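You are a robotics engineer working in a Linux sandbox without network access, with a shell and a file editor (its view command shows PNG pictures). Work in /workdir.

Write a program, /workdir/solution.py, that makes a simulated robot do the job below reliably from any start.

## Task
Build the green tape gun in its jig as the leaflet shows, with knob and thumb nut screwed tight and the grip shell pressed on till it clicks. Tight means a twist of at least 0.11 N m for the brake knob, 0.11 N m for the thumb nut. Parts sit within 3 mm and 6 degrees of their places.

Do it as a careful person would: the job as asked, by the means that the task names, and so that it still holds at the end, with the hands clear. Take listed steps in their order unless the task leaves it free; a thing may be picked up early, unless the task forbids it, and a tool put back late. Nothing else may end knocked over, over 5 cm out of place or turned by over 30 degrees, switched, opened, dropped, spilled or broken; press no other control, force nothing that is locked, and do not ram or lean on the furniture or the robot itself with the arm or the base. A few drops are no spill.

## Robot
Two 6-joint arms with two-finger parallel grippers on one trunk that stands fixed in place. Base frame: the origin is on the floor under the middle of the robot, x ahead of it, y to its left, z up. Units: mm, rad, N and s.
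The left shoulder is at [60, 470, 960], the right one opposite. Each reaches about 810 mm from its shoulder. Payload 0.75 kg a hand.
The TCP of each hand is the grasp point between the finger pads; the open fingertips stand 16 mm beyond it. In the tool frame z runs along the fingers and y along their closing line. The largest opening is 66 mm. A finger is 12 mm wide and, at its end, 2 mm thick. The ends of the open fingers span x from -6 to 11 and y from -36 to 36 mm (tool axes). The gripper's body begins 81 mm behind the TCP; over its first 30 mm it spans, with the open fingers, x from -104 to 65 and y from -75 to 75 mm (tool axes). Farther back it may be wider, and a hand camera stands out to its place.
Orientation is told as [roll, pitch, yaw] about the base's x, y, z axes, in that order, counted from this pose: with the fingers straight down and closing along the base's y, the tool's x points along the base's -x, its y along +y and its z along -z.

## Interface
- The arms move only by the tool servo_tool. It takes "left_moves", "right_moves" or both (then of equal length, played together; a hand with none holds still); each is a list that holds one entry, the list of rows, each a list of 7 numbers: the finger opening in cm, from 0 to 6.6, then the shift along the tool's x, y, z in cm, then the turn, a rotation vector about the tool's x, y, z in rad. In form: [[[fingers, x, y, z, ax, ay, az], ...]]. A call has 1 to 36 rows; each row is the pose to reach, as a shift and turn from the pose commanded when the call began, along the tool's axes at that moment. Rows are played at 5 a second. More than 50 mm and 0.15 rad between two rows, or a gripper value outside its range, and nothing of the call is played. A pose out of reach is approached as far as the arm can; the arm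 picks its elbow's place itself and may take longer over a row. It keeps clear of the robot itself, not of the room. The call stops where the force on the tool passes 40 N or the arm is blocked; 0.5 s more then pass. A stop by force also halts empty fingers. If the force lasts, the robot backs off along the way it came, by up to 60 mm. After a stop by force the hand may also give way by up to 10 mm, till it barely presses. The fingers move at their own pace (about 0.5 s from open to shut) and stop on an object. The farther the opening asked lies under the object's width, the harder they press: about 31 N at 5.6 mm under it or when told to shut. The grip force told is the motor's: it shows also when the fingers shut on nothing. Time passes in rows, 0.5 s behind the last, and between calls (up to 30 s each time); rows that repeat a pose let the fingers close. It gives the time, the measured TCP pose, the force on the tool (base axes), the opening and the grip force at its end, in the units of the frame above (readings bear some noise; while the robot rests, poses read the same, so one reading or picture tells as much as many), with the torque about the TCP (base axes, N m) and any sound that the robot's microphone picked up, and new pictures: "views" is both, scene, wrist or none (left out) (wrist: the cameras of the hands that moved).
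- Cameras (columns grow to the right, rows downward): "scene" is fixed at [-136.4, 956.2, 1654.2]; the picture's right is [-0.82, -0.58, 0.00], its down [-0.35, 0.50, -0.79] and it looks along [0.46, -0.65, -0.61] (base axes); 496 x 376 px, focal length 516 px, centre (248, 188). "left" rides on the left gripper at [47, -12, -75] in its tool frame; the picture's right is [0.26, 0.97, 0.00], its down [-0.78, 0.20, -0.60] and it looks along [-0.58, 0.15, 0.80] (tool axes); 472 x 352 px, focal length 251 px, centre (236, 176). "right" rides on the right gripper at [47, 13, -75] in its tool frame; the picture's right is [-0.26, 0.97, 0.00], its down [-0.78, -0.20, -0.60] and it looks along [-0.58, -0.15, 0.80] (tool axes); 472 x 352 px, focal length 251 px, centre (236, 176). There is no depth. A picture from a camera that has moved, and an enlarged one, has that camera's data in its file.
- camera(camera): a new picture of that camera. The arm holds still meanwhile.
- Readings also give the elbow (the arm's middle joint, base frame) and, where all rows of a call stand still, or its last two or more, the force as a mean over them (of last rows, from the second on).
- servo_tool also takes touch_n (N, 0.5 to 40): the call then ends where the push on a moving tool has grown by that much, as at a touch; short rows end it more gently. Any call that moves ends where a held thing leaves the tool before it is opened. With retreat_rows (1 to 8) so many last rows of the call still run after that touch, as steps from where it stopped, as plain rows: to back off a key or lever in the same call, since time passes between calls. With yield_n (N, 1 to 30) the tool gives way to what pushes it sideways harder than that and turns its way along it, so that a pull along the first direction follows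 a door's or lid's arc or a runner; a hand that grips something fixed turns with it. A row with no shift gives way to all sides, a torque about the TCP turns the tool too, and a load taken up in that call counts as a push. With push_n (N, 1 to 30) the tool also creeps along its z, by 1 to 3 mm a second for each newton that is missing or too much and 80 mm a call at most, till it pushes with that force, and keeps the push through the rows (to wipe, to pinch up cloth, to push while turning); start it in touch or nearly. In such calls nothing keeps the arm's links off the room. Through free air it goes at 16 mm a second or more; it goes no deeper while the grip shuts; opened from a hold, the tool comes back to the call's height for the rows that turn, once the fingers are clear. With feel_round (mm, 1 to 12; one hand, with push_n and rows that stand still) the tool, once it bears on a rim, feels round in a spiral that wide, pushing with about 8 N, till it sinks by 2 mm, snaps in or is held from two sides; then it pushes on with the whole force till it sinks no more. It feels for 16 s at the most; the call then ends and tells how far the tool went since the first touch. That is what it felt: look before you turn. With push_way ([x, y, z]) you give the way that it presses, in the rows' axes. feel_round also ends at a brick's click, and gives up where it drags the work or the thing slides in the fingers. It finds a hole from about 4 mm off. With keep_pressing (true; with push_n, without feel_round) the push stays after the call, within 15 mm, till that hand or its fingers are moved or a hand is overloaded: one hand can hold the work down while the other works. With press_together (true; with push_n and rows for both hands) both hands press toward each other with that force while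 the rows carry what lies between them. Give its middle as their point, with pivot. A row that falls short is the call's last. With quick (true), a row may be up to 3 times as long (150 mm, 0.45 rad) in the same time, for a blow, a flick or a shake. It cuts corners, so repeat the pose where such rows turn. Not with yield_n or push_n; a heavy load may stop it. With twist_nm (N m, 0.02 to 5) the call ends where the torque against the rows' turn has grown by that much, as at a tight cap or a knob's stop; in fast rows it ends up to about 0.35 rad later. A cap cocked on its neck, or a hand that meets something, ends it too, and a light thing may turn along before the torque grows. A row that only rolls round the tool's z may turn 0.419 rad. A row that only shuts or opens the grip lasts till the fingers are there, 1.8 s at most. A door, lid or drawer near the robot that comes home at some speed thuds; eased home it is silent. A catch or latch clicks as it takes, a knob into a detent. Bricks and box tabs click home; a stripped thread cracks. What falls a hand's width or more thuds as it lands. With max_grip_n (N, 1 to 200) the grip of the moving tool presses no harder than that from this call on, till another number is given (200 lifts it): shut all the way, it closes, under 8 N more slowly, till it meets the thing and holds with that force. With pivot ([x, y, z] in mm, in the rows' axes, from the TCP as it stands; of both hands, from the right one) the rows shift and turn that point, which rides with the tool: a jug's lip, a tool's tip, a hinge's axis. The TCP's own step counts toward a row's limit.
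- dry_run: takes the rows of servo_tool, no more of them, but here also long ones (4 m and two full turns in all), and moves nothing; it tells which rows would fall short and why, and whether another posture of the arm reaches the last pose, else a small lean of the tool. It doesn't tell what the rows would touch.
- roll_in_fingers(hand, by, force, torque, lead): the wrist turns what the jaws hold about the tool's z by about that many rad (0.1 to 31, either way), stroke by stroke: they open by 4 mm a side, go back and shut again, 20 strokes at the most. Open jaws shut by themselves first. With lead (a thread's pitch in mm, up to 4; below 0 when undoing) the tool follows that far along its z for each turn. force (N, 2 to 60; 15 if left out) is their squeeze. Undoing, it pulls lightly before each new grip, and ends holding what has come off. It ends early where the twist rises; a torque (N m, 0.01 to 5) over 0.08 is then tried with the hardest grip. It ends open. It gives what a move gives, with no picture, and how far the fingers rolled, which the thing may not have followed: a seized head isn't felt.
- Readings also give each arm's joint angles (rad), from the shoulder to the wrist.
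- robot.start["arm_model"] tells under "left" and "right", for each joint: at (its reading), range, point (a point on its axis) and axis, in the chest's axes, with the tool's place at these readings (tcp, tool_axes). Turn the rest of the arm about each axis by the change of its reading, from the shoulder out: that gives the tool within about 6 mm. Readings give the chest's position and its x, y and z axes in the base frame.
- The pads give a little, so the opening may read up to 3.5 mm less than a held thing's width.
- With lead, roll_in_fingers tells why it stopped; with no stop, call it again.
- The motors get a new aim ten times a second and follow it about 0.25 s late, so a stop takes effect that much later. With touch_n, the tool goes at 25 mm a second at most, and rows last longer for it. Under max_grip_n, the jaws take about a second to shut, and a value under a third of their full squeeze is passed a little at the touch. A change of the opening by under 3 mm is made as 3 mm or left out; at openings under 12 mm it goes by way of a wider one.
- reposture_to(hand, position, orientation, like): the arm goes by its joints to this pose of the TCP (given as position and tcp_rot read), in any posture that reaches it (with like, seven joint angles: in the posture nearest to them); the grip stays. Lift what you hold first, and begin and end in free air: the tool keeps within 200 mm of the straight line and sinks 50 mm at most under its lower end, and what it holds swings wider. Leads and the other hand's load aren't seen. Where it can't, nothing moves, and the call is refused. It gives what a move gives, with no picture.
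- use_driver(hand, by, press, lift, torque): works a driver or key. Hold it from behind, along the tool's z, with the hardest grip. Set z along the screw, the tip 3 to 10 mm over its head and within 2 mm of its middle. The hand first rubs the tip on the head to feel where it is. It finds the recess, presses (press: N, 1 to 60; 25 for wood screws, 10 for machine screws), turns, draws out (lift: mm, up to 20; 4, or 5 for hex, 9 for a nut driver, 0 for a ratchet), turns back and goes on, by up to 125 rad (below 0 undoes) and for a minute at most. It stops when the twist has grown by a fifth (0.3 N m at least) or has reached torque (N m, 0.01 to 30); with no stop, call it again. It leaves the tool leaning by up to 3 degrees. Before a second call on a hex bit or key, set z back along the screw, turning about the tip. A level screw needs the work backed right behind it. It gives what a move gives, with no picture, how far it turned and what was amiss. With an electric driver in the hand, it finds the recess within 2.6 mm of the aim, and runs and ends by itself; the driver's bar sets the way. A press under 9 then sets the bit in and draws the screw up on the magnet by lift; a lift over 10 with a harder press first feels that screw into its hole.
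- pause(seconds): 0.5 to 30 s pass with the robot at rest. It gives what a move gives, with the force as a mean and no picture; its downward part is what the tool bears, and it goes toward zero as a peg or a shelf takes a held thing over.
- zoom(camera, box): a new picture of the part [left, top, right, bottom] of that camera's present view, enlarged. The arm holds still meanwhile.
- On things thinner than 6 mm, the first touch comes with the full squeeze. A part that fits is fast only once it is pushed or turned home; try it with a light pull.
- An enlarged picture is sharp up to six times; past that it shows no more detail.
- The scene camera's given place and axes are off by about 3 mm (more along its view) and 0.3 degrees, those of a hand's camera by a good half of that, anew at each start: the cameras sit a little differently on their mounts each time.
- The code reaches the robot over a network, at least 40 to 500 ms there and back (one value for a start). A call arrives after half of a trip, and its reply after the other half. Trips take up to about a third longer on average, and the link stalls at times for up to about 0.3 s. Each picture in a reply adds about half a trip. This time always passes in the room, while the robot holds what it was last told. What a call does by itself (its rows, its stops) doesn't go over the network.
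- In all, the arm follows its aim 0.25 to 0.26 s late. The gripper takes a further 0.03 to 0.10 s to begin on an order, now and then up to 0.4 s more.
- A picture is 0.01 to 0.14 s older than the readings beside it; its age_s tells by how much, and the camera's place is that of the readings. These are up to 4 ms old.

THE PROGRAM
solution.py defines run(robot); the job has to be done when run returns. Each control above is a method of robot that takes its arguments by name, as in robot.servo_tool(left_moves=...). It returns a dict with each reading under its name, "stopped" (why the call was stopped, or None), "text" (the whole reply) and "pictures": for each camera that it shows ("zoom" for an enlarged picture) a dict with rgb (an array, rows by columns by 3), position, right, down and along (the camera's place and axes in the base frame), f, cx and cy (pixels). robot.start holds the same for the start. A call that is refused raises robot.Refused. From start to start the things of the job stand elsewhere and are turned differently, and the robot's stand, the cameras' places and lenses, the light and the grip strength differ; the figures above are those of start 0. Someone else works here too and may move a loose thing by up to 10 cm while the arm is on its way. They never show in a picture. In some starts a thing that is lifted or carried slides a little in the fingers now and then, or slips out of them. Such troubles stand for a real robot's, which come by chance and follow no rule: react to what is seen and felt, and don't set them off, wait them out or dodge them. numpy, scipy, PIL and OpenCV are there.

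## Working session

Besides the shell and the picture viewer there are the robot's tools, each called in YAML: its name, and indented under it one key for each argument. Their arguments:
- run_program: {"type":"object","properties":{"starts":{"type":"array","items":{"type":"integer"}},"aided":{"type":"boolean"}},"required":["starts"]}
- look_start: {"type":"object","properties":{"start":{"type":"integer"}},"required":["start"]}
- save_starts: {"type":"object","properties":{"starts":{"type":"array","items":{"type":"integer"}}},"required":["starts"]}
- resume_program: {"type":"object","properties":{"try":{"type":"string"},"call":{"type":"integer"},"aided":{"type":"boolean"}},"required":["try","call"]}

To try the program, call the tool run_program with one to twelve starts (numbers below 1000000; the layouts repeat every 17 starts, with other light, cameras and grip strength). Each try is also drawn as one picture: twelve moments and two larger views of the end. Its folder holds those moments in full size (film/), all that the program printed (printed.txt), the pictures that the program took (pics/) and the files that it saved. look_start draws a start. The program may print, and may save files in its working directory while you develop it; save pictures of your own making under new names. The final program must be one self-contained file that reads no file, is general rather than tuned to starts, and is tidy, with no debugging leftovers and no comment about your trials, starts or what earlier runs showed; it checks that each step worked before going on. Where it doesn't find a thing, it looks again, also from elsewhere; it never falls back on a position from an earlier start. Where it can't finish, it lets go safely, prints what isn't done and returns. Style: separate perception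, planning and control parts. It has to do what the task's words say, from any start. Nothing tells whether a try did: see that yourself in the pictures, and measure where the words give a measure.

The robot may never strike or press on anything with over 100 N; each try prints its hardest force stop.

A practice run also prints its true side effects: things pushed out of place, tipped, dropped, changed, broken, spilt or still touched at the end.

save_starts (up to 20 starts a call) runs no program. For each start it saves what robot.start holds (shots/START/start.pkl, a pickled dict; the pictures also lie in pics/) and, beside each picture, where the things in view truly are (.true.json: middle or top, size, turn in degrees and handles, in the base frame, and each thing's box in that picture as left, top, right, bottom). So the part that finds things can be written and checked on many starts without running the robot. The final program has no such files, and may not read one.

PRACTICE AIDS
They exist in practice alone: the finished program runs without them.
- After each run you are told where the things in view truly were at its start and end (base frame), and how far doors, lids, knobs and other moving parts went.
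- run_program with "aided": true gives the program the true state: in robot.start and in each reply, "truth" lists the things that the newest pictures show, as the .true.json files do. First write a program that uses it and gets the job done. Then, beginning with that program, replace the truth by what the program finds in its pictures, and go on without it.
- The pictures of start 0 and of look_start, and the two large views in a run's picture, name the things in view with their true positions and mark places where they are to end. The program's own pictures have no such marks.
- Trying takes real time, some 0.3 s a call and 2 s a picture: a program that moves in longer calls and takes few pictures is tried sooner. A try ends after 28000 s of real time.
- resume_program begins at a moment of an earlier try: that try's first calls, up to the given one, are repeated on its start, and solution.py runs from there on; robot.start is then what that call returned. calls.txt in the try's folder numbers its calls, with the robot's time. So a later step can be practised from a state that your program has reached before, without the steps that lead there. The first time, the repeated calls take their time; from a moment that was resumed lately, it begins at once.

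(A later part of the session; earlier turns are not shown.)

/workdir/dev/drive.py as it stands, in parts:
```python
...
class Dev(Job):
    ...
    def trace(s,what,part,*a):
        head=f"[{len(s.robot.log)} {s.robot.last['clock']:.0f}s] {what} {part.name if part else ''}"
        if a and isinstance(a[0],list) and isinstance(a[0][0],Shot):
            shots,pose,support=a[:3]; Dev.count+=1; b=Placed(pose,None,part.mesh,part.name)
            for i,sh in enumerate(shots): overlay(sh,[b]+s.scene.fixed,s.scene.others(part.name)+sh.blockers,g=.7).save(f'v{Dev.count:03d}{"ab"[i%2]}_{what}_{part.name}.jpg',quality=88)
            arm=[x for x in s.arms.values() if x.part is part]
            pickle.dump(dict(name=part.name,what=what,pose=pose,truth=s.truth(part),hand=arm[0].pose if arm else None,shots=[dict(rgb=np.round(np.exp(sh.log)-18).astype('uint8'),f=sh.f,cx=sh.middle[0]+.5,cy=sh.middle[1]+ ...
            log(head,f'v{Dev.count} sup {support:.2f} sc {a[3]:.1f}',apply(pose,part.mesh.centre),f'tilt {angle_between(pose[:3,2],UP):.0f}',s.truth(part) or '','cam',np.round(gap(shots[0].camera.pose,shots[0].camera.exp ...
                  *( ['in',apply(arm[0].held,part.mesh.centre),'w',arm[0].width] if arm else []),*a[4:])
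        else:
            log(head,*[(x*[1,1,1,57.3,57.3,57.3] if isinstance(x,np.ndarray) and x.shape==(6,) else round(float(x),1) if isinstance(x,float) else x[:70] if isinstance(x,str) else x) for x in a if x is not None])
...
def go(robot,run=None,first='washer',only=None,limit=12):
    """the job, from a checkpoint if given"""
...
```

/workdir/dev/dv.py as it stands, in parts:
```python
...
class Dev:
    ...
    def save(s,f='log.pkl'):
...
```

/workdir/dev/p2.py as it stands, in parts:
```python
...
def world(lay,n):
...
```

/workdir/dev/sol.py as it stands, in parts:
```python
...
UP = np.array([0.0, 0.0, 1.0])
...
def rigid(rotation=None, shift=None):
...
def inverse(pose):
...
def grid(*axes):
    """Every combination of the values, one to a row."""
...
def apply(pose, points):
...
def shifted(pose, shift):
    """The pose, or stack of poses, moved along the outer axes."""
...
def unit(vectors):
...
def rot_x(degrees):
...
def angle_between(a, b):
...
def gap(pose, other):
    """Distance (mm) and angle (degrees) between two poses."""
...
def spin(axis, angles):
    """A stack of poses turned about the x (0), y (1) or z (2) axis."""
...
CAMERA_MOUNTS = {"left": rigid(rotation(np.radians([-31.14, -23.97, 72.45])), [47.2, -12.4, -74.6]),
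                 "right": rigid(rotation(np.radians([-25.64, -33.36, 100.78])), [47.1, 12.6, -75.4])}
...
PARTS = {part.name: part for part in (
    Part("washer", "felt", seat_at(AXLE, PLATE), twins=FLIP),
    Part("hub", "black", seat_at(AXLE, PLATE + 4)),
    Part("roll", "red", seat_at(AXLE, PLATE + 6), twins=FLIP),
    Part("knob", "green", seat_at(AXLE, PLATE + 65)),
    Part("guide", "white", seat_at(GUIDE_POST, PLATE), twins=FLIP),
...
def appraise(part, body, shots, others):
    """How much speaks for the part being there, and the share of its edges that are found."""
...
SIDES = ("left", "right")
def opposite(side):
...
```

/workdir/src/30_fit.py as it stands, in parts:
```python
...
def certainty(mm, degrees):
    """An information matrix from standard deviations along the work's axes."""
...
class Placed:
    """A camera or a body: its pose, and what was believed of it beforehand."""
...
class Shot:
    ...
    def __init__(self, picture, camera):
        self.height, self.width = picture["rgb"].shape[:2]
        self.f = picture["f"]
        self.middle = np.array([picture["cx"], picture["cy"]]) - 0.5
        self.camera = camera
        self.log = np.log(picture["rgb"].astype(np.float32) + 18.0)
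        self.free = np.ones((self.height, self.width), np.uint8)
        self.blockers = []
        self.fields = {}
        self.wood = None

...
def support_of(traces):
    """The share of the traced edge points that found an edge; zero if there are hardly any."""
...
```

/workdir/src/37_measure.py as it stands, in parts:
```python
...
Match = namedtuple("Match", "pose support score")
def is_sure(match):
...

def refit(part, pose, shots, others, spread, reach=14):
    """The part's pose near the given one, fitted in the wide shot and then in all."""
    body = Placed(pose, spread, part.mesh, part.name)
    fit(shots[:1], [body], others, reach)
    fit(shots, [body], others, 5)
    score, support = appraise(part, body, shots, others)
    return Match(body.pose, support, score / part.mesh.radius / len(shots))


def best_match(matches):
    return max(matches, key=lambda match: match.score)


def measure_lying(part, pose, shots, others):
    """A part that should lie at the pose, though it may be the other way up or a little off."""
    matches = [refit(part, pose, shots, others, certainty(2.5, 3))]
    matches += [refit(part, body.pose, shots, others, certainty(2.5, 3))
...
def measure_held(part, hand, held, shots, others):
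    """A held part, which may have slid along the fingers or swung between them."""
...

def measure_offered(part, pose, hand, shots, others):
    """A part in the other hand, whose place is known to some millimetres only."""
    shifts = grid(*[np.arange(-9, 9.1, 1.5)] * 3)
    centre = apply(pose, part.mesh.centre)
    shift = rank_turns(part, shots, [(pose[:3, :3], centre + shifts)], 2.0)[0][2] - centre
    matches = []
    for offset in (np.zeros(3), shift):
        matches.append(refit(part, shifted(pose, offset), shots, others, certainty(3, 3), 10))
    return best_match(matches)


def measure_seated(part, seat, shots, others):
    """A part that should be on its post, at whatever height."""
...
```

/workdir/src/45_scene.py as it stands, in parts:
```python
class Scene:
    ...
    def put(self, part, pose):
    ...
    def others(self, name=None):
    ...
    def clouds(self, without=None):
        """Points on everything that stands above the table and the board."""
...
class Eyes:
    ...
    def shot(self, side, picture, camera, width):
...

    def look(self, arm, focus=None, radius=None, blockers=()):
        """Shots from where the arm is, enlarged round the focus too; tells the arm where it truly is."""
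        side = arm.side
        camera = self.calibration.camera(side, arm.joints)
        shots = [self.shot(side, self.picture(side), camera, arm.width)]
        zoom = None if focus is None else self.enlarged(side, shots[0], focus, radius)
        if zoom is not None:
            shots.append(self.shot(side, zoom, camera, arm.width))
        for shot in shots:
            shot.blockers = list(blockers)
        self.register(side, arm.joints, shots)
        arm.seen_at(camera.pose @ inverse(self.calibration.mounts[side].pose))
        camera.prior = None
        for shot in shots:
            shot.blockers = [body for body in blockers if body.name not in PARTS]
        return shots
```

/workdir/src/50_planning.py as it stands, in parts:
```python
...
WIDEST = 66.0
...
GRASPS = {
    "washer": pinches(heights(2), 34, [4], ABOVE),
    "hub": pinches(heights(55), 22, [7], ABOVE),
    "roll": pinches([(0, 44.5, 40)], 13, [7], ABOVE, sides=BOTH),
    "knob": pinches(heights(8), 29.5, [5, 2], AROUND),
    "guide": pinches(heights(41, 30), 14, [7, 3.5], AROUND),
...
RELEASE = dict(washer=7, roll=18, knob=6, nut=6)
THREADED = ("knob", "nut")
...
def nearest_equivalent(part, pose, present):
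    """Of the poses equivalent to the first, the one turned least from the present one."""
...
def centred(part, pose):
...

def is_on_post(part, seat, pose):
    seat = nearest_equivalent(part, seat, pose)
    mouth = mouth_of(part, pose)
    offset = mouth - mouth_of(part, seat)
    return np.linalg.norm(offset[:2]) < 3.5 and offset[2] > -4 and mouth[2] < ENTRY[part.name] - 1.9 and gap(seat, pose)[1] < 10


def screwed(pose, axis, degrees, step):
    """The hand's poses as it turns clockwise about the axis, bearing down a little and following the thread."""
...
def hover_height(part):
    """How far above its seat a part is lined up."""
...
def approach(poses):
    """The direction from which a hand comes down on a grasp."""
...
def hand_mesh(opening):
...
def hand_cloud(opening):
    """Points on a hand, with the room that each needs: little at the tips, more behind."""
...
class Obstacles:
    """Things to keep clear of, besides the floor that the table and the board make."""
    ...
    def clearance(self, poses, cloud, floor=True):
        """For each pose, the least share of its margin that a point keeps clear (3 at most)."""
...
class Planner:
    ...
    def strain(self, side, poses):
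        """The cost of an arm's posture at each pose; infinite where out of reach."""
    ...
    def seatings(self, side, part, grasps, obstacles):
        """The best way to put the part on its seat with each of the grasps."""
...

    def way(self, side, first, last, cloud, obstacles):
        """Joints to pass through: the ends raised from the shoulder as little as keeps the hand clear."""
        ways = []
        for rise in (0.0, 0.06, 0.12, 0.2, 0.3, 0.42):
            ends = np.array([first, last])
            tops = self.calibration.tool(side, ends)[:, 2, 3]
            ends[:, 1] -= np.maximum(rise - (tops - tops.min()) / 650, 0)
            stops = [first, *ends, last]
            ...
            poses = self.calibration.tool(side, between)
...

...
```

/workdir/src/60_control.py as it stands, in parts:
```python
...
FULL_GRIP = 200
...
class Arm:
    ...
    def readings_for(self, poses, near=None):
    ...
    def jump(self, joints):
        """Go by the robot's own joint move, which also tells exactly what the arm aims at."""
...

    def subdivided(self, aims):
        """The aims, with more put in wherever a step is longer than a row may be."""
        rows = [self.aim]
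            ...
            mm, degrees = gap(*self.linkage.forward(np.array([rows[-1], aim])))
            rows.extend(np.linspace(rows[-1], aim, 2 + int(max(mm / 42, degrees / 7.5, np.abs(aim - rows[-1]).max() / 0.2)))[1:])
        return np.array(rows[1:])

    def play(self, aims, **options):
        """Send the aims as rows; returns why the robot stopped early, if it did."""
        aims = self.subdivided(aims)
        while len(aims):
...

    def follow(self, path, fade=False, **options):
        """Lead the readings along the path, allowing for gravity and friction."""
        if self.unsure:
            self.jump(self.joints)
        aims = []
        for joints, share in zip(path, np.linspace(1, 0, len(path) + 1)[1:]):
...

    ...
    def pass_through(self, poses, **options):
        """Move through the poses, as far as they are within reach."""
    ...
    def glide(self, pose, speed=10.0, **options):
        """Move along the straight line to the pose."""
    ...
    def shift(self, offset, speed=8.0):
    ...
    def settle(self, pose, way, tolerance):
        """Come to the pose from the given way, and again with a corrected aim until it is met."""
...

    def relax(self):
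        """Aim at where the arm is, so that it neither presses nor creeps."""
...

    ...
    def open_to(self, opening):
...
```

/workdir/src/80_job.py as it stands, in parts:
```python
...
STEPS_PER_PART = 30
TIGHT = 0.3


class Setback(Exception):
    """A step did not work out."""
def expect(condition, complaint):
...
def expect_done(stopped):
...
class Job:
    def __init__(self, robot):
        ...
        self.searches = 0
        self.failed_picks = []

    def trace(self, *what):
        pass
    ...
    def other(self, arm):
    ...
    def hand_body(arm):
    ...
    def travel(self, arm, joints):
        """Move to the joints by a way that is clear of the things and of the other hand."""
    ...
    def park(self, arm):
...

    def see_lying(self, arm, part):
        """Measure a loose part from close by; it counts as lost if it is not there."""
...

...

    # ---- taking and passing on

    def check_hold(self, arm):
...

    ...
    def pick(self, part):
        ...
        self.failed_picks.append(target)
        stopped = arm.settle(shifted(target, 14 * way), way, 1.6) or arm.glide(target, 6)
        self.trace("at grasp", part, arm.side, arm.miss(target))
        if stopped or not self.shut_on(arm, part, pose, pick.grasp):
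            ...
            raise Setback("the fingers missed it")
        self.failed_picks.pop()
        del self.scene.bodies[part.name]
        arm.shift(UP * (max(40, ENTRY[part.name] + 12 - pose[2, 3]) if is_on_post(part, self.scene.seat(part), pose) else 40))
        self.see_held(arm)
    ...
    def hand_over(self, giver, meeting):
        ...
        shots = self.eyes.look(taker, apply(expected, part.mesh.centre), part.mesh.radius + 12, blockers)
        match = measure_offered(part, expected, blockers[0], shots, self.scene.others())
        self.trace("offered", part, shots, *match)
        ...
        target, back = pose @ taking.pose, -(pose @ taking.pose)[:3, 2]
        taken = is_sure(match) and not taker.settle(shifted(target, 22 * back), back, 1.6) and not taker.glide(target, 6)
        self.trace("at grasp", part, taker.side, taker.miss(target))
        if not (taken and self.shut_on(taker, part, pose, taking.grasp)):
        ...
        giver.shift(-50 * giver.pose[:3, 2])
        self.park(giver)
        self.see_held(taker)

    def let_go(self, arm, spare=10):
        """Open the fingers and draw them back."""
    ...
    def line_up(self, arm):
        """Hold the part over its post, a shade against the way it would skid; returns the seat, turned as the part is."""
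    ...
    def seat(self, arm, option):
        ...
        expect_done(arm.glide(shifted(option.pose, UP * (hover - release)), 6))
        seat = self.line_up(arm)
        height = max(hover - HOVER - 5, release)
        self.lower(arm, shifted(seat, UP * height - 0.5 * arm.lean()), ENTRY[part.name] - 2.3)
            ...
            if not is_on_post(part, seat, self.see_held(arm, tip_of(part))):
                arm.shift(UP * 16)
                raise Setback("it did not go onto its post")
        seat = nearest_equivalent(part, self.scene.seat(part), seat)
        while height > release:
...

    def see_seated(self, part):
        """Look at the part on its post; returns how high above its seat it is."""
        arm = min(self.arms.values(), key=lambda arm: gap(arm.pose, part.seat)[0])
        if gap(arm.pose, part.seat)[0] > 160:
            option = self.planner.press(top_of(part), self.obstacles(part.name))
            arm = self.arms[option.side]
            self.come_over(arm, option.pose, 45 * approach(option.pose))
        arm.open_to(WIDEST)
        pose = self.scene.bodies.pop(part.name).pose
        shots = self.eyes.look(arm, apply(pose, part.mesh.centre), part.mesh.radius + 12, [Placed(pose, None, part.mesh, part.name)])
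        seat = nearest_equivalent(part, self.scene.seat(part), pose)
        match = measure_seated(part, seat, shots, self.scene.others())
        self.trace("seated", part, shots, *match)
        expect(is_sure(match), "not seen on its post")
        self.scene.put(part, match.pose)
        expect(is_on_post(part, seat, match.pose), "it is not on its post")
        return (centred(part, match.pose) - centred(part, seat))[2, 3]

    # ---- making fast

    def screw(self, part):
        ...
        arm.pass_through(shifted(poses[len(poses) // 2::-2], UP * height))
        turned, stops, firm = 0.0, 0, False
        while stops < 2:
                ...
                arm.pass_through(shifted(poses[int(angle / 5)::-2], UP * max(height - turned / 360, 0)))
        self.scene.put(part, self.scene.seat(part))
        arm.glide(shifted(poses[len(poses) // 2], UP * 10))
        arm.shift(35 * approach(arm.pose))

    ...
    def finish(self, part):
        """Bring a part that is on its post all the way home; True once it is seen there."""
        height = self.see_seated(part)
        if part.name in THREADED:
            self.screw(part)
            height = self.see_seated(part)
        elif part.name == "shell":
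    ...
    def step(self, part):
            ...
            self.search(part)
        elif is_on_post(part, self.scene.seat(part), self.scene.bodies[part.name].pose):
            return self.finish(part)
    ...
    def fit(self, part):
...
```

```bash
cd /workdir; cp -r src dev/src_bak2; python3 - <<'E'
import re
def sub(path,old,new,count=1):
    s=open(path).read(); assert old in s,(path,old); open(path,'w').write(s.replace(old,new,count))
# ---- perception
p='src/30_fit.py'
sub(p,'''        self.camera = camera
        self.log''','''        self.camera = camera
        self.enlarged = False
        self.log''')
p='src/45_scene.py'
sub(p,'''            shots.append(self.shot(side, zoom, camera, arm.width))
''','''            shots.append(self.shot(side, zoom, camera, arm.width))
            shots[1].enlarged = True
''')
sub(p,'''    def look(self, arm,''','''    def has_in_view(self, arm, point):
        x, y, z = apply(inverse(arm.pose @ self.calibration.mounts[arm.side].pose), point)
        return z < 330 and abs(x) < 0.7 * z and abs(y) < 0.62 * z

    def look(self, arm,''')
p='src/37_measure.py'
s=open(p).read()
a=s.index('def refit'); b=s.index('def best_match')
s=s[:a]+'''def refit(part, pose, shots, others, spread, reach=14):
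    """The part's pose near the given one; the cameras give a little so that their views can agree."""
    body = Placed(pose, spread, part.mesh, part.name)
    cameras = [shot.camera for shot in shots if not shot.enlarged]
    for camera in cameras:
        camera.expected, camera.prior = camera.pose, certainty(0.3, 0.02)
    fit([shot for shot in shots if not shot.enlarged], [body], others, reach, 200)
    traces = fit(shots, [body], others, 5, 300)
    score = appraise(part, body, shots, others)[0]
    for camera in cameras:
        camera.pose, camera.prior = camera.expected, None
    supports = [support_of([trace for trace in traces if trace.shot.camera is camera]) for camera in cameras]
    return Match(body.pose, min(filter(None, supports), default=0.0), score / part.mesh.radius / len(shots))


'''+s[b:]
s=s.replace('def measure_offered(part, pose, hand, shots, others):','def measure_offered(part, pose, shots, others):')
s=s.replace('''    matches = []
    for offset in (np.zeros(3), shift):
        matches.append(refit(part, shifted(pose, offset), shots, others, certainty(3, 3), 10))
    return best_match(matches)
''','''    return best_match(refit(part, shifted(pose, offset), shots, others, certainty(3, 3), 10) for offset in (np.zeros(3), shift))
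''')
open(p,'w').write(s)
# ---- planning
p='src/50_planning.py'
sub(p,'''    def way(self, side, first''','''    def viewpoint(self, side, targets, eye, obstacles):
        """A pose whose camera sees the targets freely, from low down and across the view from the eye; or None."""
        focus = targets.mean(0)
        heading, slope, roll, distance = grid(np.arange(0, 360, 15), (18, 30, 42, 54), np.arange(0, 360, 30), (215, 265)).T
        cameras = spin(2, np.radians(heading)) @ spin(1, np.radians(90 + slope)) @ spin(2, np.radians(roll))
        sights = cameras[:, :3, 2].copy()
        cameras[:, :3, 3] = focus - distance[:, None] * sights
        poses = cameras @ rigid(rot_x(-14)) @ inverse(self.calibration.mounts[side].pose)
        costs = self.strain(side, poses) + 4 * (sights @ unit(focus - eye)) ** 2 + (slope / 45) ** 2 + distance / 200
        some = np.argsort(costs)[:min(120, np.isfinite(costs).sum())]
        if not len(some):
            return None
        towards = unit(cameras[some, None, :3, 3] - targets)
        lines = targets[:, None] + towards[:, :, None] * np.arange(14, 170, 4)[:, None]
        hidden = (obstacles.tree.query(lines, distance_upper_bound=5)[0].min(-1) < 4).mean(1)
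        costs = costs[some] + 8 * hidden
        some = some[np.argsort(costs)[:40]]
        clear = obstacles.clearance(poses[some], hand_cloud(int(WIDEST))) > 2.9
        return poses[some[clear.argmax()]] if clear.any() else None

    def way(self, side, first''')
# ---- control
p='src/60_control.py'
sub(p,'''    def subdivided(self, aims):
        """The aims, with more put in wherever a step is longer than a row may be."""''','''    def subdivided(self, aims, quick):
        """The aims, with more put in wherever a step is longer than a row may be."""''')
sub(p,'''            rows.extend(np.linspace(rows[-1], aim, 2 + int(max(mm / 42, degrees / 7.5, np.abs(aim - rows[-1]).max() / 0.2)))[1:])''',
'''            length = max(mm / 42, degrees / 7.5, np.abs(aim - rows[-1]).max() / 0.2) / (2.5 if quick else 1)
            rows.extend(np.linspace(rows[-1], aim, 2 + int(length))[1:])''')
sub(p,'aims = self.subdivided(aims)','aims = self.subdivided(aims, "quick" in options)')
sub(p,'''    def follow(self, path, fade=False, **options):
        """Lead the readings along the path, allowing for gravity and friction."""
        if self.unsure:
            self.jump(self.joints)
        aims = []''','''    def follow(self, path, fade=False, fingers_first=False, **options):
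        """Lead the readings along the path, allowing for gravity and friction."""
        if self.unsure:
            self.jump(self.joints)
        aims = [self.aim] if fingers_first else []''')
sub(p,'''    def relax(self):''','''    def close_in(self, pose, way, distance):
        """Go straight in to the pose from so far out; a hand that arrives beside it backs out and aims again."""
        aim = pose
        for attempt in range(3):
            if attempt:
                self.glide(shifted(aim, distance * way))
            stopped = self.settle(shifted(aim, distance * way), way, 1.6) or self.glide(aim, 6)
            miss = self.miss(pose)
            if stopped or np.linalg.norm(miss) < 2.0:
                break
            aim = shifted(aim, 0.7 * np.clip(miss, -4, 4))
        return stopped

    def relax(self):''')
# ---- job
p='src/80_job.py'
s=open(p).read()
a=s.index('    def see_lying'); b=s.index('    # ---- taking and passing on')
s=s[:a]+'''    def watch(self, arm, targets):
        """Bring the other hand to where its camera sees the targets from the side."""
        watcher = self.other(arm)
        if self.eyes.has_in_view(watcher, targets.mean(0)):
            return
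        obstacles = Obstacles(self.scene.clouds() + [apply(arm.pose, self.hand_body(arm).mesh.cloud)])
        pose = self.planner.viewpoint(watcher.side, targets, (arm.pose @ CAMERA_MOUNTS[arm.side])[:3, 3], obstacles)
        if pose is not None:
            watcher.opening = WIDEST
            self.travel(watcher, watcher.readings_for(pose))

    def look_at(self, part, pose, first, also=None):
        """Shots of a part that should be at the pose: from the first arm, and from the other if it has it in view."""
        centre = apply(pose, part.mesh.centre)
        focus = centre if also is None else (centre + also) / 2
        radius = part.mesh.radius + np.linalg.norm(focus - centre) + 10
        arms = [first] + [self.other(first)] * bool(self.eyes.has_in_view(self.other(first), centre))
        return [shot for arm in arms for shot in self.eyes.look(
            arm, focus, radius, [Placed(pose, None, part.mesh, part.name), self.hand_body(self.other(arm))])]

    def see_lying(self, arm, part):
        """Measure a loose part from close by; it counts as lost if it is not there."""
        pose = self.scene.bodies.pop(part.name).pose
        shots = self.look_at(part, pose, arm)
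        match = measure_lying(part, pose, shots, self.scene.others())
        self.trace("lying", part, shots, *match)
        expect(is_sure(match), "not where it was")
        self.scene.put(part, match.pose)
        return match.pose

    def see_held(self, arm, also=None):
        """Measure how the part lies in the hand; returns its pose."""
        part = arm.part
        self.check_hold(arm)
        shots = self.look_at(part, arm.pose @ arm.held, arm, also)
        match = measure_held(part, arm.pose, arm.held, shots, self.scene.others())
        arm.held = inverse(arm.pose) @ match.pose
        self.trace("held", part, shots, *match)
        return match.pose

'''+s[b:]
s=s.replace('''        stopped = arm.settle(shifted(target, 14 * way), way, 1.6) or arm.glide(target, 6)
''','''        stopped = arm.close_in(target, way, 14)
''')
s=s.replace('''        match = measure_offered(part, expected, blockers[0], shots, self.scene.others())''','''        match = measure_offered(part, expected, shots, self.scene.others())''')
s=s.replace('''        taken = is_sure(match) and not taker.settle(shifted(target, 22 * back), back, 1.6) and not taker.glide(target, 6)
''','''        taken = is_sure(match) and not taker.close_in(target, back, 22)
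''')
s=s.replace('''        self.park(giver)
        self.see_held(taker)
''','''        self.see_held(taker)
        self.park(giver)
''')
s=s.replace('''        seat = self.line_up(arm)
''','''        self.watch(arm, sight_marks(part, shifted(part.seat, UP * hover)))
        seat = self.line_up(arm)
''')
a=s.index('    def see_seated'); b=s.index('    # ---- making fast')
s=s[:a]+'''    def see_seated(self, part):
        """Look at the part on its post; returns how high above its seat it is."""
        arm = min(self.arms.values(), key=lambda arm: gap(arm.pose, part.seat)[0])
        pose = self.scene.bodies[part.name].pose
        arm.open_to(WIDEST)
        self.watch(arm, sight_marks(part, pose))
        centre = apply(pose, part.mesh.centre)
        shots = self.look_at(part, pose, arm if self.eyes.has_in_view(arm, centre) else self.other(arm))
        seat = nearest_equivalent(part, self.scene.seat(part), pose)
        match = measure_seated(part, seat, shots, self.scene.others(part.name))
        self.trace("seated", part, shots, *match)
        del self.scene.bodies[part.name]
        expect(is_sure(match), "not seen on its post")
        self.scene.put(part, match.pose)
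        expect(is_on_post(part, seat, match.pose), "it is not on its post")
        return (centred(part, match.pose) - centred(part, seat))[2, 3]

'''+s[b:]
a=s.index('        turned, stops, firm = 0.0'); b=s.index('        self.scene.put(part, self.scene.seat(part))\n        arm.glide')
s=s[:a]+'''        turned, stops = 0.0, 0
        while stops < 3:
            expect(turned < 10 * 360, "it does not come tight")
            start = shifted(poses[0], UP * max(height - turned / 360, 0))
            if np.linalg.norm(arm.miss(start)) > 2.5:
                expect_done(arm.settle(start, UP, 2.0))
            first, arm.opening = arm.pose, 0
            self.trace("stroke", part, arm.miss(start), stops, turned)
            step, twist, grip = (3, TIGHT, FULL_GRIP) if stops else (7.4, SNUG, 16)
            stopped = arm.pass_through(screwed(first, self.scene.seat(part), 5 * (len(poses) - 1), step),
                                       fingers_first=True, twist_nm=twist, max_grip_n=grip)
            angle, width = gap(first, arm.pose)[1], arm.width
            self.trace("turned", part, angle, width, arm.force, stopped)
            turned += angle
            stops = stops + 1 if stopped and "torque" in stopped and (angle < 15 or stops < 2) else 0
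            arm.opening = opening
            if stopped:
                arm.open_to(opening)
            back = shifted(poses[:int(angle / 5) + 1], UP * max(height - turned / 360, 0))
            arm.pass_through(np.r_[back[:0:-2], back[:1], back[:1]], fingers_first=True, quick=True, max_grip_n=FULL_GRIP)
            if abs(width - GRASPS[part.name][0].width) > 4:
                arm.shift(UP * 30)
                raise Setback("the fingers missed it")
'''+s[b:]
s=s.replace('''        arm.glide(shifted(poses[len(poses) // 2], UP * 10))
        arm.shift(35 * approach(arm.pose))''','''        arm.shift(UP * 16)
        arm.pass_through(shifted(poses[:len(poses) // 2], UP * 16))
        arm.shift(30 * approach(arm.pose))''')
s=s.replace('TIGHT = 0.3\n','SNUG, TIGHT = 0.1, 0.18\n')
s=s.replace('''            height = self.see_seated(part)
        return height < 2.5
''','''            height = self.see_seated(part)
        self.misfit = height > 2.5 and part.name not in THREADED
        return height < 2.5
''')
s=s.replace('''        elif is_on_post(part, self.scene.seat(part), self.scene.bodies[part.name].pose):''','''        elif is_on_post(part, self.scene.seat(part), self.scene.bodies[part.name].pose) and not self.misfit:''')
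s=s.replace('''        self.failed_picks.pop()
''','''        self.failed_picks.pop()
        self.misfit = False
''')
s=s.replace('''        self.failed_picks = []
''','''        self.failed_picks = []
        self.misfit = False
''')
open(p,'w').write(s)
sub('src/50_planning.py','''def is_on_post(''','''def sight_marks(part, pose):
    """Places on a part that a camera should be able to see."""
    return apply(pose, [part.mesh.centre, UP * 0, UP * part.height])


def is_on_post(''')
# dev
p='dev/drive.py'
s=open(p).read()
s=s.replace('''save(f'v{Dev.count:03d}{"ab"[i%2]}_''','''save(f'v{Dev.count:03d}{"abcd"[i]}_''')
s=s.replace('''free=np.packbits(sh.free),wood=sh.wood) for sh in shots]''','''free=np.packbits(sh.free),wood=sh.wood,camera=sh.camera.pose,enlarged=sh.enlarged,blockers=[(b.pose,int(round(s.arms['left'].width)),int(round(s.arms['right'].width))) for b in sh.blockers]) for sh in shots]''')
s=s.replace("""'cam',np.round(gap(shots[0].camera.pose,shots[0].camera.expected),1),""","""f'n{len(shots)}',""")
open(p,'w').write(s)
E
python3 build.py; cat > solution.py <<'E'
import sys; sys.path.insert(0,'/workdir/dev')
from drive import *
def run(robot): go(robot,limit=8)
E
cd dev; cat > v1.py <<'E'
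from p2 import *
for lay in (2,4,0):
  for n in PARTS:
    Pl,pose,o,so,board=world(lay,n); part=PARTS[n]
    for side in SIDES:
        opt=min(Pl.seatings(side,part,GRASPS[n][::3],so),key=cost_of)
        if not np.isfinite(opt.cost): continue
        hand=shifted(opt.pose,UP*(hover_height(part)-RELEASE.get(n,0))); eye=(hand@CAMERA_MOUNTS[side])[:3,3]
        T=sight_marks(part,shifted(part.seat,UP*hover_height(part))); t=time.process_time()
        v=Pl.viewpoint(opposite(side),T,eye,Obstacles([so.tree.data,apply(hand,hand_mesh(int(opt.grasp.width)).cloud)]))
        if v is None: print(lay,n,side,None); continue
        c=v@CAMERA_MOUNTS[opposite(side)]; f=T.mean(0); l=apply(inverse(c),f)
        print(lay,n,side[0],c[:3,3].round(),'apart',round(angle_between(f-eye,f-c[:3,3])),'pix',(l[:2]/l[2]).round(2).tolist(),'strain',round(float(Pl.strain(opposite(side),v)),1),round(time.process_time()-t,2))
E
OMP_NUM_THREADS=1 python3 v1.py | head -45
```

```text
2 washer l [  46. -129.  151.] apart 104 pix [-0.0, -0.25] strain 0.6 0.12
2 hub l [  46. -154.  246.] apart 89 pix [-0.0, -0.25] strain 0.6 0.13
2 hub r [ 46. 280. 180.] apart 91 pix [-0.0, -0.25] strain 0.6 0.08
2 roll l [ -57. -102.  173.] apart 88 pix [-0.0, -0.25] strain 0.5 0.08
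2 roll r [ -7. 273. 173.] apart 80 pix [-0.0, -0.25] strain 0.4 0.05
2 knob l [-152.   23.  157.] apart 73 pix [-0.0, -0.25] strain 0.5 0.08
2 knob r [-67. 188. 235.] apart 93 pix [-0.0, -0.25] strain 0.3 0.05
2 guide l [ -69. -203.  159.] apart 78 pix [0.0, -0.25] strain 0.4 0.11
2 guide r [-69. 192. 159.] apart 78 pix [-0.0, -0.25] strain 0.4 0.06
2 rubber l [ -33. -179.  172.] apart 97 pix [-0.0, -0.25] strain 0.5 0.06
2 rubber r [-230.   78.  172.] apart 79 pix [0.0, -0.25] strain 0.3 0.03
2 wiper l [ -52. -143.  159.] apart 105 pix [-0.0, -0.25] strain 0.4 0.04
2 cheek l [ -86. -172.  149.] apart 109 pix [0.0, -0.25] strain 0.4 0.05
2 nut l [ -33. -179.  152.] apart 100 pix [-0.0, -0.25] strain 0.5 0.04
2 nut r [ 20. 223. 152.] apart 80 pix [-0.0, -0.25] strain 0.6 0.05
2 shell r [-90.  59. 153.] apart 99 pix [0.0, -0.25] strain 0.5 0.12
4 washer l [  46. -129.  151.] apart 80 pix [-0.0, -0.25] strain 0.7 0.06
4 hub l [ -57. -102.  180.] apart 94 pix [-0.0, -0.25] strain 0.5 0.06
4 hub r [ 99. 273. 180.] apart 93 pix [-0.0, -0.25] strain 1.0 0.04
4 roll l [  -7. -122.  173.] apart 92 pix [-0.0, -0.25] strain 0.5 0.05
4 roll r [ 46. 280. 173.] apart 81 pix [-0.0, -0.25] strain 0.7 0.04
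4 knob l [-86. -56. 199.] apart 104 pix [0.0, -0.25] strain 0.5 0.06
4 knob r [-47. 237. 199.] apart 108 pix [-0.0, -0.25] strain 0.5 0.04
4 guide l [-161. -150.  159.] apart 93 pix [-0.0, -0.25] strain 0.5 0.05
4 guide r [-161.  139.  159.] apart 79 pix [-0.0, -0.25] strain 0.5 0.04
4 rubber l [-135. -152.  172.] apart 79 pix [-0.0, -0.25] strain 0.4 0.05
4 rubber r [ 20. 223. 172.] apart 112 pix [-0.0, -0.25] strain 0.7 0.04
4 wiper l [-105. -136.  159.] apart 103 pix [-0.0, -0.25] strain 0.4 0.04
4 cheek l [-113. -113.  227.] apart 91 pix [-0.0, -0.25] strain 0.4 0.04
4 nut l [ -86. -172.  152.] apart 79 pix [-0.0, -0.25] strain 0.4 0.05
4 nut r [-237.   25.  152.] apart 72 pix [-0.0, -0.25] strain 0.6 0.04
4 shell r [-23. 171. 127.] apart 87 pix [-0.0, -0.25] strain 0.6 0.07
0 washer l [-133. -103.  167.] apart 101 pix [-0.0, -0.25] strain 0.5 0.05
0 hub l [  -7. -122.  180.] apart 102 pix [0.0, -0.25] strain 0.7 0.08
0 roll l [  -7. -122.  173.] apart 89 pix [-0.0, -0.25] strain 0.7 0.05
0 knob l [ 111. -168.  173.] apart 98 pix [-0.0, -0.25] strain 1.4 0.07
0 guide l [  37. -203.  159.] apart 103 pix [-0.0, -0.25] strain 0.7 0.09
0 guide r [-69. 192. 159.] apart 93 pix [-0.0, -0.25] strain 0.4 0.05
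0 rubber l [ -33. -179.  172.] apart 92 pix [-0.0, -0.25] strain 0.5 0.06
0 wiper l [ -52. -143.  159.] apart 105 pix [-0.0, -0.25] strain 0.6 0.05
0 cheek l [ -86. -172.  149.] apart 95 pix [0.0, -0.25] strain 0.5 0.05
0 nut l [  20. -172.  152.] apart 102 pix [-0.0, -0.25] strain 0.7 0.05
0 nut r [-194.  118.  193.] apart 99 pix [-0.0, -0.25] strain 0.4 0.04
0 shell l [-156. -126.  112.] apart 87 pix [0.0, -0.25] strain 0.4 0.04
0 shell r [-156.  -20.  112.] apart 89 pix [0.0, -0.25] strain 0.4 0.06
```

run_program:
  starts: [2,6,9,13]
  aided: true

```text
start 2: the program ran to its end; ended at 1986 s after 806 calls; force stops 2, the hardest at 42 N; side effects: none; picture: runs/022_start2/film.png
truly, at the start (base frame, mm): felt washer middle [430.0, 175.0, 765.0], turned -90.0 degrees; tape hub middle [337.0, 214.0, 778.0], turned 95.0 degrees; red tape roll middle [587.0, 321.0, 778.0], turned 81.0 degrees; rubber roller middle [487.0, -164.0, 780.0], turned -117.0 degrees; guide roller middle [442.0, -192.0, 780.0], turned -17.0 degrees; tape wiper middle [533.0, -386.0, 745.0], turned -5.0 degrees; cheek plate middle [530.0, -255.0, 765.0], turned -90.0 degrees; brake knob middle [590.0, 225.0, 762.0], turned -121.0 degrees; thumb nut middle [399.0, 14.0, 760.0], turned 11.0 degrees; grip shell middle [600.0, -255.0, 761.0], turned -90.0 degrees; tape gun board middle [505.0, 0.0, 757.0], turned -90.0 degrees; tape gun frame middle [514.0, -11.0, 793.0], turned -90.0 degrees
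truly, at the end (base frame, mm): tape hub middle [551.0, 74.0, 791.0], turned -152.0 degrees; red tape roll middle [551.0, 74.0, 788.0], turned 71.0 degrees; rubber roller middle [472.0, 24.0, 783.0], turned -10.0 degrees; guide roller middle [489.0, -6.0, 783.0], turned 50.0 degrees; tape wiper middle [448.0, 73.0, 783.0], turned -64.0 degrees; cheek plate middle [472.0, 25.0, 812.0], turned 118.0 degrees; brake knob middle [551.0, 74.0, 830.0], turned -77.0 degrees; thumb nut middle [472.0, 25.0, 822.0], turned -38.0 degrees; grip shell middle [545.0, -74.0, 790.0], turned -91.0 degrees; orange gun brake knob middle [721.0, -464.0, 823.0], turned to 0.0 degrees (shut 0.0, open 180.0)
truly, parts that move: orange gun brake knob turns from 0 (shut) to 180 (open) degrees: 0 at the start, 0 to 0 on the way, 0 at the end; orange gun hub turns from 0 (shut) to 360 (open) degrees: -0 at the start, -0 to -0 on the way, -0 at the end; orange gun tape guide turns from 0 (shut) to 38 (open) degrees: -0.2 at the start, -0.2 to -0.2 on the way, -0.2 at the end; orange gun roller turns from 0 (shut) to 360 (open) degrees: -0 at the start, -0 to -0 on the way, -0 at the end; first clear tape length turns from 0 (shut) to 140 (open) degrees: -0 at the start, -0 to -0 on the way, -0 at the end; second clear tape length turns from 0 (shut) to 140 (open) degrees: 0 at the start, 0 to 0 on the way, 0 at the end
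wiper: the other hand could not take it over
cheek: the fingers missed it
LEFT [] calls 806 cpu 171

start 6: the program ran to its end; ended at 1808 s after 735 calls; force stops 3, the hardest at 45 N; side effects: none; picture: runs/022_start6/film.png
truly, at the start (base frame, mm): felt washer middle [480.0, 125.0, 765.0], turned -90.0 degrees; tape hub middle [426.0, -38.0, 784.0], turned -90.0 degrees; red tape roll middle [602.0, 311.0, 776.0], turned -77.0 degrees; rubber roller middle [600.0, -213.0, 780.0], turned 35.0 degrees; guide roller middle [516.0, -240.0, 780.0], turned 79.0 degrees; tape wiper middle [547.0, -387.0, 759.0], turned 180.0 degrees; cheek plate middle [580.0, -305.0, 765.0], turned -90.0 degrees; brake knob middle [638.0, 133.0, 762.0], turned 88.0 degrees; thumb nut middle [460.0, -336.0, 760.0], turned 136.0 degrees; grip shell middle [650.0, -305.0, 761.0], turned -90.0 degrees; tape gun board middle [555.0, -50.0, 757.0], turned -90.0 degrees; tape gun frame middle [564.0, -61.0, 793.0], turned -90.0 degrees
truly, at the end (base frame, mm): tape hub middle [600.0, 24.0, 791.0], turned -98.0 degrees; red tape roll middle [600.0, 24.0, 788.0], turned -159.0 degrees; rubber roller middle [523.0, -27.0, 783.0], turned 111.0 degrees; guide roller middle [539.0, -57.0, 783.0], turned 159.0 degrees; tape wiper middle [497.0, 21.0, 783.0], turned -62.0 degrees; cheek plate middle [522.0, -26.0, 812.0], turned 118.0 degrees; brake knob middle [600.0, 24.0, 830.0], turned 105.0 degrees; thumb nut middle [522.0, -26.0, 822.0], turned -127.0 degrees; grip shell middle [597.0, -124.0, 790.0], turned -90.0 degrees
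truly, parts that move: first clear tape length turns from 0 (shut) to 140 (open) degrees: -0 at the start, -0 to -0 on the way, -0 at the end; orange gun brake knob turns from 0 (shut) to 180 (open) degrees: 0 at the start, 0 to 0 on the way, 0 at the end; orange gun hub turns from 0 (shut) to 360 (open) degrees: -0 at the start, -0 to -0 on the way, -0 at the end; orange gun tape guide turns from 0 (shut) to 38 (open) degrees: -0.2 at the start, -0.2 to -0.2 on the way, -0.2 at the end; orange gun roller turns from 0 (shut) to 360 (open) degrees: -0 at the start, -0 to -0 on the way, -0 at the end; second clear tape length turns from 0 (shut) to 140 (open) degrees: 0 at the start, 0 to 0 on the way, 0 at the end; third clear tape length turns from 0 (shut) to 140 (open) degrees: 0 at the start, 0 to 0 on the way, 0 at the end
LEFT [] calls 735 cpu 148

start 9: the program ran to its end; ended at 275 s after 123 calls; force stops 0; side effects: none; picture: runs/022_start9/film.png
truly, at the start (base frame, mm): felt washer middle [480.0, 125.0, 765.0], turned -90.0 degrees; tape hub middle [447.0, 217.0, 784.0], turned 151.0 degrees; red tape roll middle [624.0, 182.0, 778.0], turned 105.0 degrees; rubber roller middle [495.0, -210.0, 780.0], turned -90.0 degrees; guide roller middle [625.0, -232.0, 780.0], turned 52.0 degrees; tape wiper middle [571.0, -414.0, 753.0], turned -102.0 degrees; cheek plate middle [580.0, -305.0, 765.0], turned -90.0 degrees; brake knob middle [527.0, 113.0, 762.0], turned -90.0 degrees; thumb nut middle [440.0, 58.0, 760.0], turned 155.0 degrees; grip shell middle [654.0, -398.0, 761.0], turned 107.0 degrees; tape gun frame middle [564.0, -61.0, 793.0], turned -90.0 degrees; tape gun board middle [555.0, -50.0, 757.0], turned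 -90.0 degrees
truly, at the end (base frame, mm): felt washer middle [525.0, 166.0, 756.0], turned -104.0 degrees; tape hub middle [447.0, 217.0, 784.0], turned 151.0 degrees; red tape roll middle [624.0, 182.0, 778.0], turned 105.0 degrees; rubber roller middle [495.0, -210.0, 780.0], turned -90.0 degrees; guide roller middle [625.0, -232.0, 780.0], turned 52.0 degrees; tape wiper middle [571.0, -414.0, 753.0], turned -102.0 degrees; cheek plate middle [580.0, -305.0, 765.0], turned -90.0 degrees; brake knob middle [527.0, 113.0, 762.0], turned -90.0 degrees; thumb nut middle [440.0, 58.0, 760.0], turned 155.0 degrees; grip shell middle [654.0, -398.0, 761.0], turned 107.0 degrees; tape gun board middle [555.0, -50.0, 757.0], turned -90.0 degrees; tape gun frame middle [564.0, -62.0, 793.0], turned -90.0 degrees; clear tape roll middle [764.0, 412.0, 776.0], turned -61.0 degrees; tape gun leaflet middle [810.0, -87.0, 873.0], turned -93.0 degrees
truly, parts that move: clear tape end turns from 0 (shut) to 140 (open) degrees: 0 at the start, 0 to 0 on the way, 0 at the end; orange gun brake knob turns from 0 (shut) to 180 (open) degrees: 0 at the start, 0 to 0 on the way, 0 at the end; orange gun hub turns from 0 (shut) to 360 (open) degrees: -0 at the start, -0 to -0 on the way, -0 at the end; orange gun tape guide turns from 0 (shut) to 38 (open) degrees: -0.2 at the start, -0.2 to -0.2 on the way, -0.2 at the end; first clear tape length turns from 0 (shut) to 140 (open) degrees: -0 at the start, -0 to -0 on the way, -0 at the end
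washer: it did not go onto its post
washer: no hand can take it as it seems to lie
LEFT ['washer', 'hub', 'roll', 'knob', 'guide', 'rubber', 'wiper', 'cheek', 'nut', 'shell'] calls 123 cpu 69

start 13: the program ran to its end; ended at 1828 s after 847 calls; force stops 0; side effects: none; picture: runs/022_start13/film.png
truly, at the start (base frame, mm): felt washer middle [480.0, 125.0, 765.0], turned -90.0 degrees; tape hub middle [447.0, 314.0, 782.0], turned -28.0 degrees; red tape roll middle [631.0, 260.0, 778.0], turned -19.0 degrees; rubber roller middle [495.0, -210.0, 780.0], turned -90.0 degrees; guide roller middle [582.0, -208.0, 780.0], turned -103.0 degrees; tape wiper middle [544.0, -306.0, 763.0], turned -128.0 degrees; cheek plate middle [581.0, -306.0, 767.0], turned -90.0 degrees; brake knob middle [616.0, 111.0, 762.0], turned 1.0 degrees; thumb nut middle [442.0, -63.0, 760.0], turned -104.0 degrees; grip shell middle [666.0, -374.0, 761.0], turned -110.0 degrees; tape gun frame middle [564.0, -61.0, 793.0], turned -90.0 degrees; tape gun board middle [555.0, -50.0, 757.0], turned -90.0 degrees
truly, at the end (base frame, mm): tape hub middle [586.0, 20.0, 791.0], turned -149.0 degrees; red tape roll middle [586.0, 20.0, 788.0], turned -70.0 degrees; rubber roller middle [506.0, -26.0, 783.0], turned 41.0 degrees; guide roller middle [521.0, -58.0, 783.0], turned -101.0 degrees; tape wiper middle [483.0, 23.0, 783.0], turned -65.0 degrees; cheek plate middle [506.0, -26.0, 812.0], turned -65.0 degrees; brake knob middle [586.0, 20.0, 830.0], turned 31.0 degrees; thumb nut middle [506.0, -26.0, 822.0], turned -148.0 degrees; grip shell middle [617.0, -127.0, 770.0], turned -89.0 degrees; tape gun frame middle [546.0, -64.0, 793.0],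 turned -93.0 degrees; tape gun board middle [538.0, -52.0, 757.0], turned -92.0 degrees; tape gun leaflet middle [842.0, -22.0, 873.0], turned -89.0 degrees; orange tape gun middle [847.0, -420.0, 782.0], turned 7.0 degrees; orange gun tape guide middle [888.0, -413.0, 786.0], turned to -0.2 degrees (shut 0.0, open 38.0); orange gun brake knob middle [820.0, -513.0, 823.0], turned to 0.0 degrees (shut 0.0, open 180.0); orange gun roller middle [910.0, -438.0, 782.0], turned to -0.0 degrees (shut 0.0, open 360.0)
truly, parts that move: orange gun brake knob turns from 0 (shut) to 180 (open) degrees: 0 at the start, 0 to 0 on the way, 0 at the end; orange gun hub turns from 0 (shut) to 360 (open) degrees: -0 at the start, -0 to -0 on the way, -0 at the end; orange gun tape guide turns from 0 (shut) to 38 (open) degrees: -0.2 at the start, -0.2 to -0.2 on the way, -0.2 at the end; first clear tape length turns from 0 (shut) to 140 (open) degrees: -0 at the start, -0 to -0 on the way, -0 at the end; orange gun roller turns from 0 (shut) to 360 (open) degrees: -0 at the start, -0 to -0 on the way, -0 at the end
shell: not seen on its post
LEFT ['shell'] calls 847 cpu 173
```

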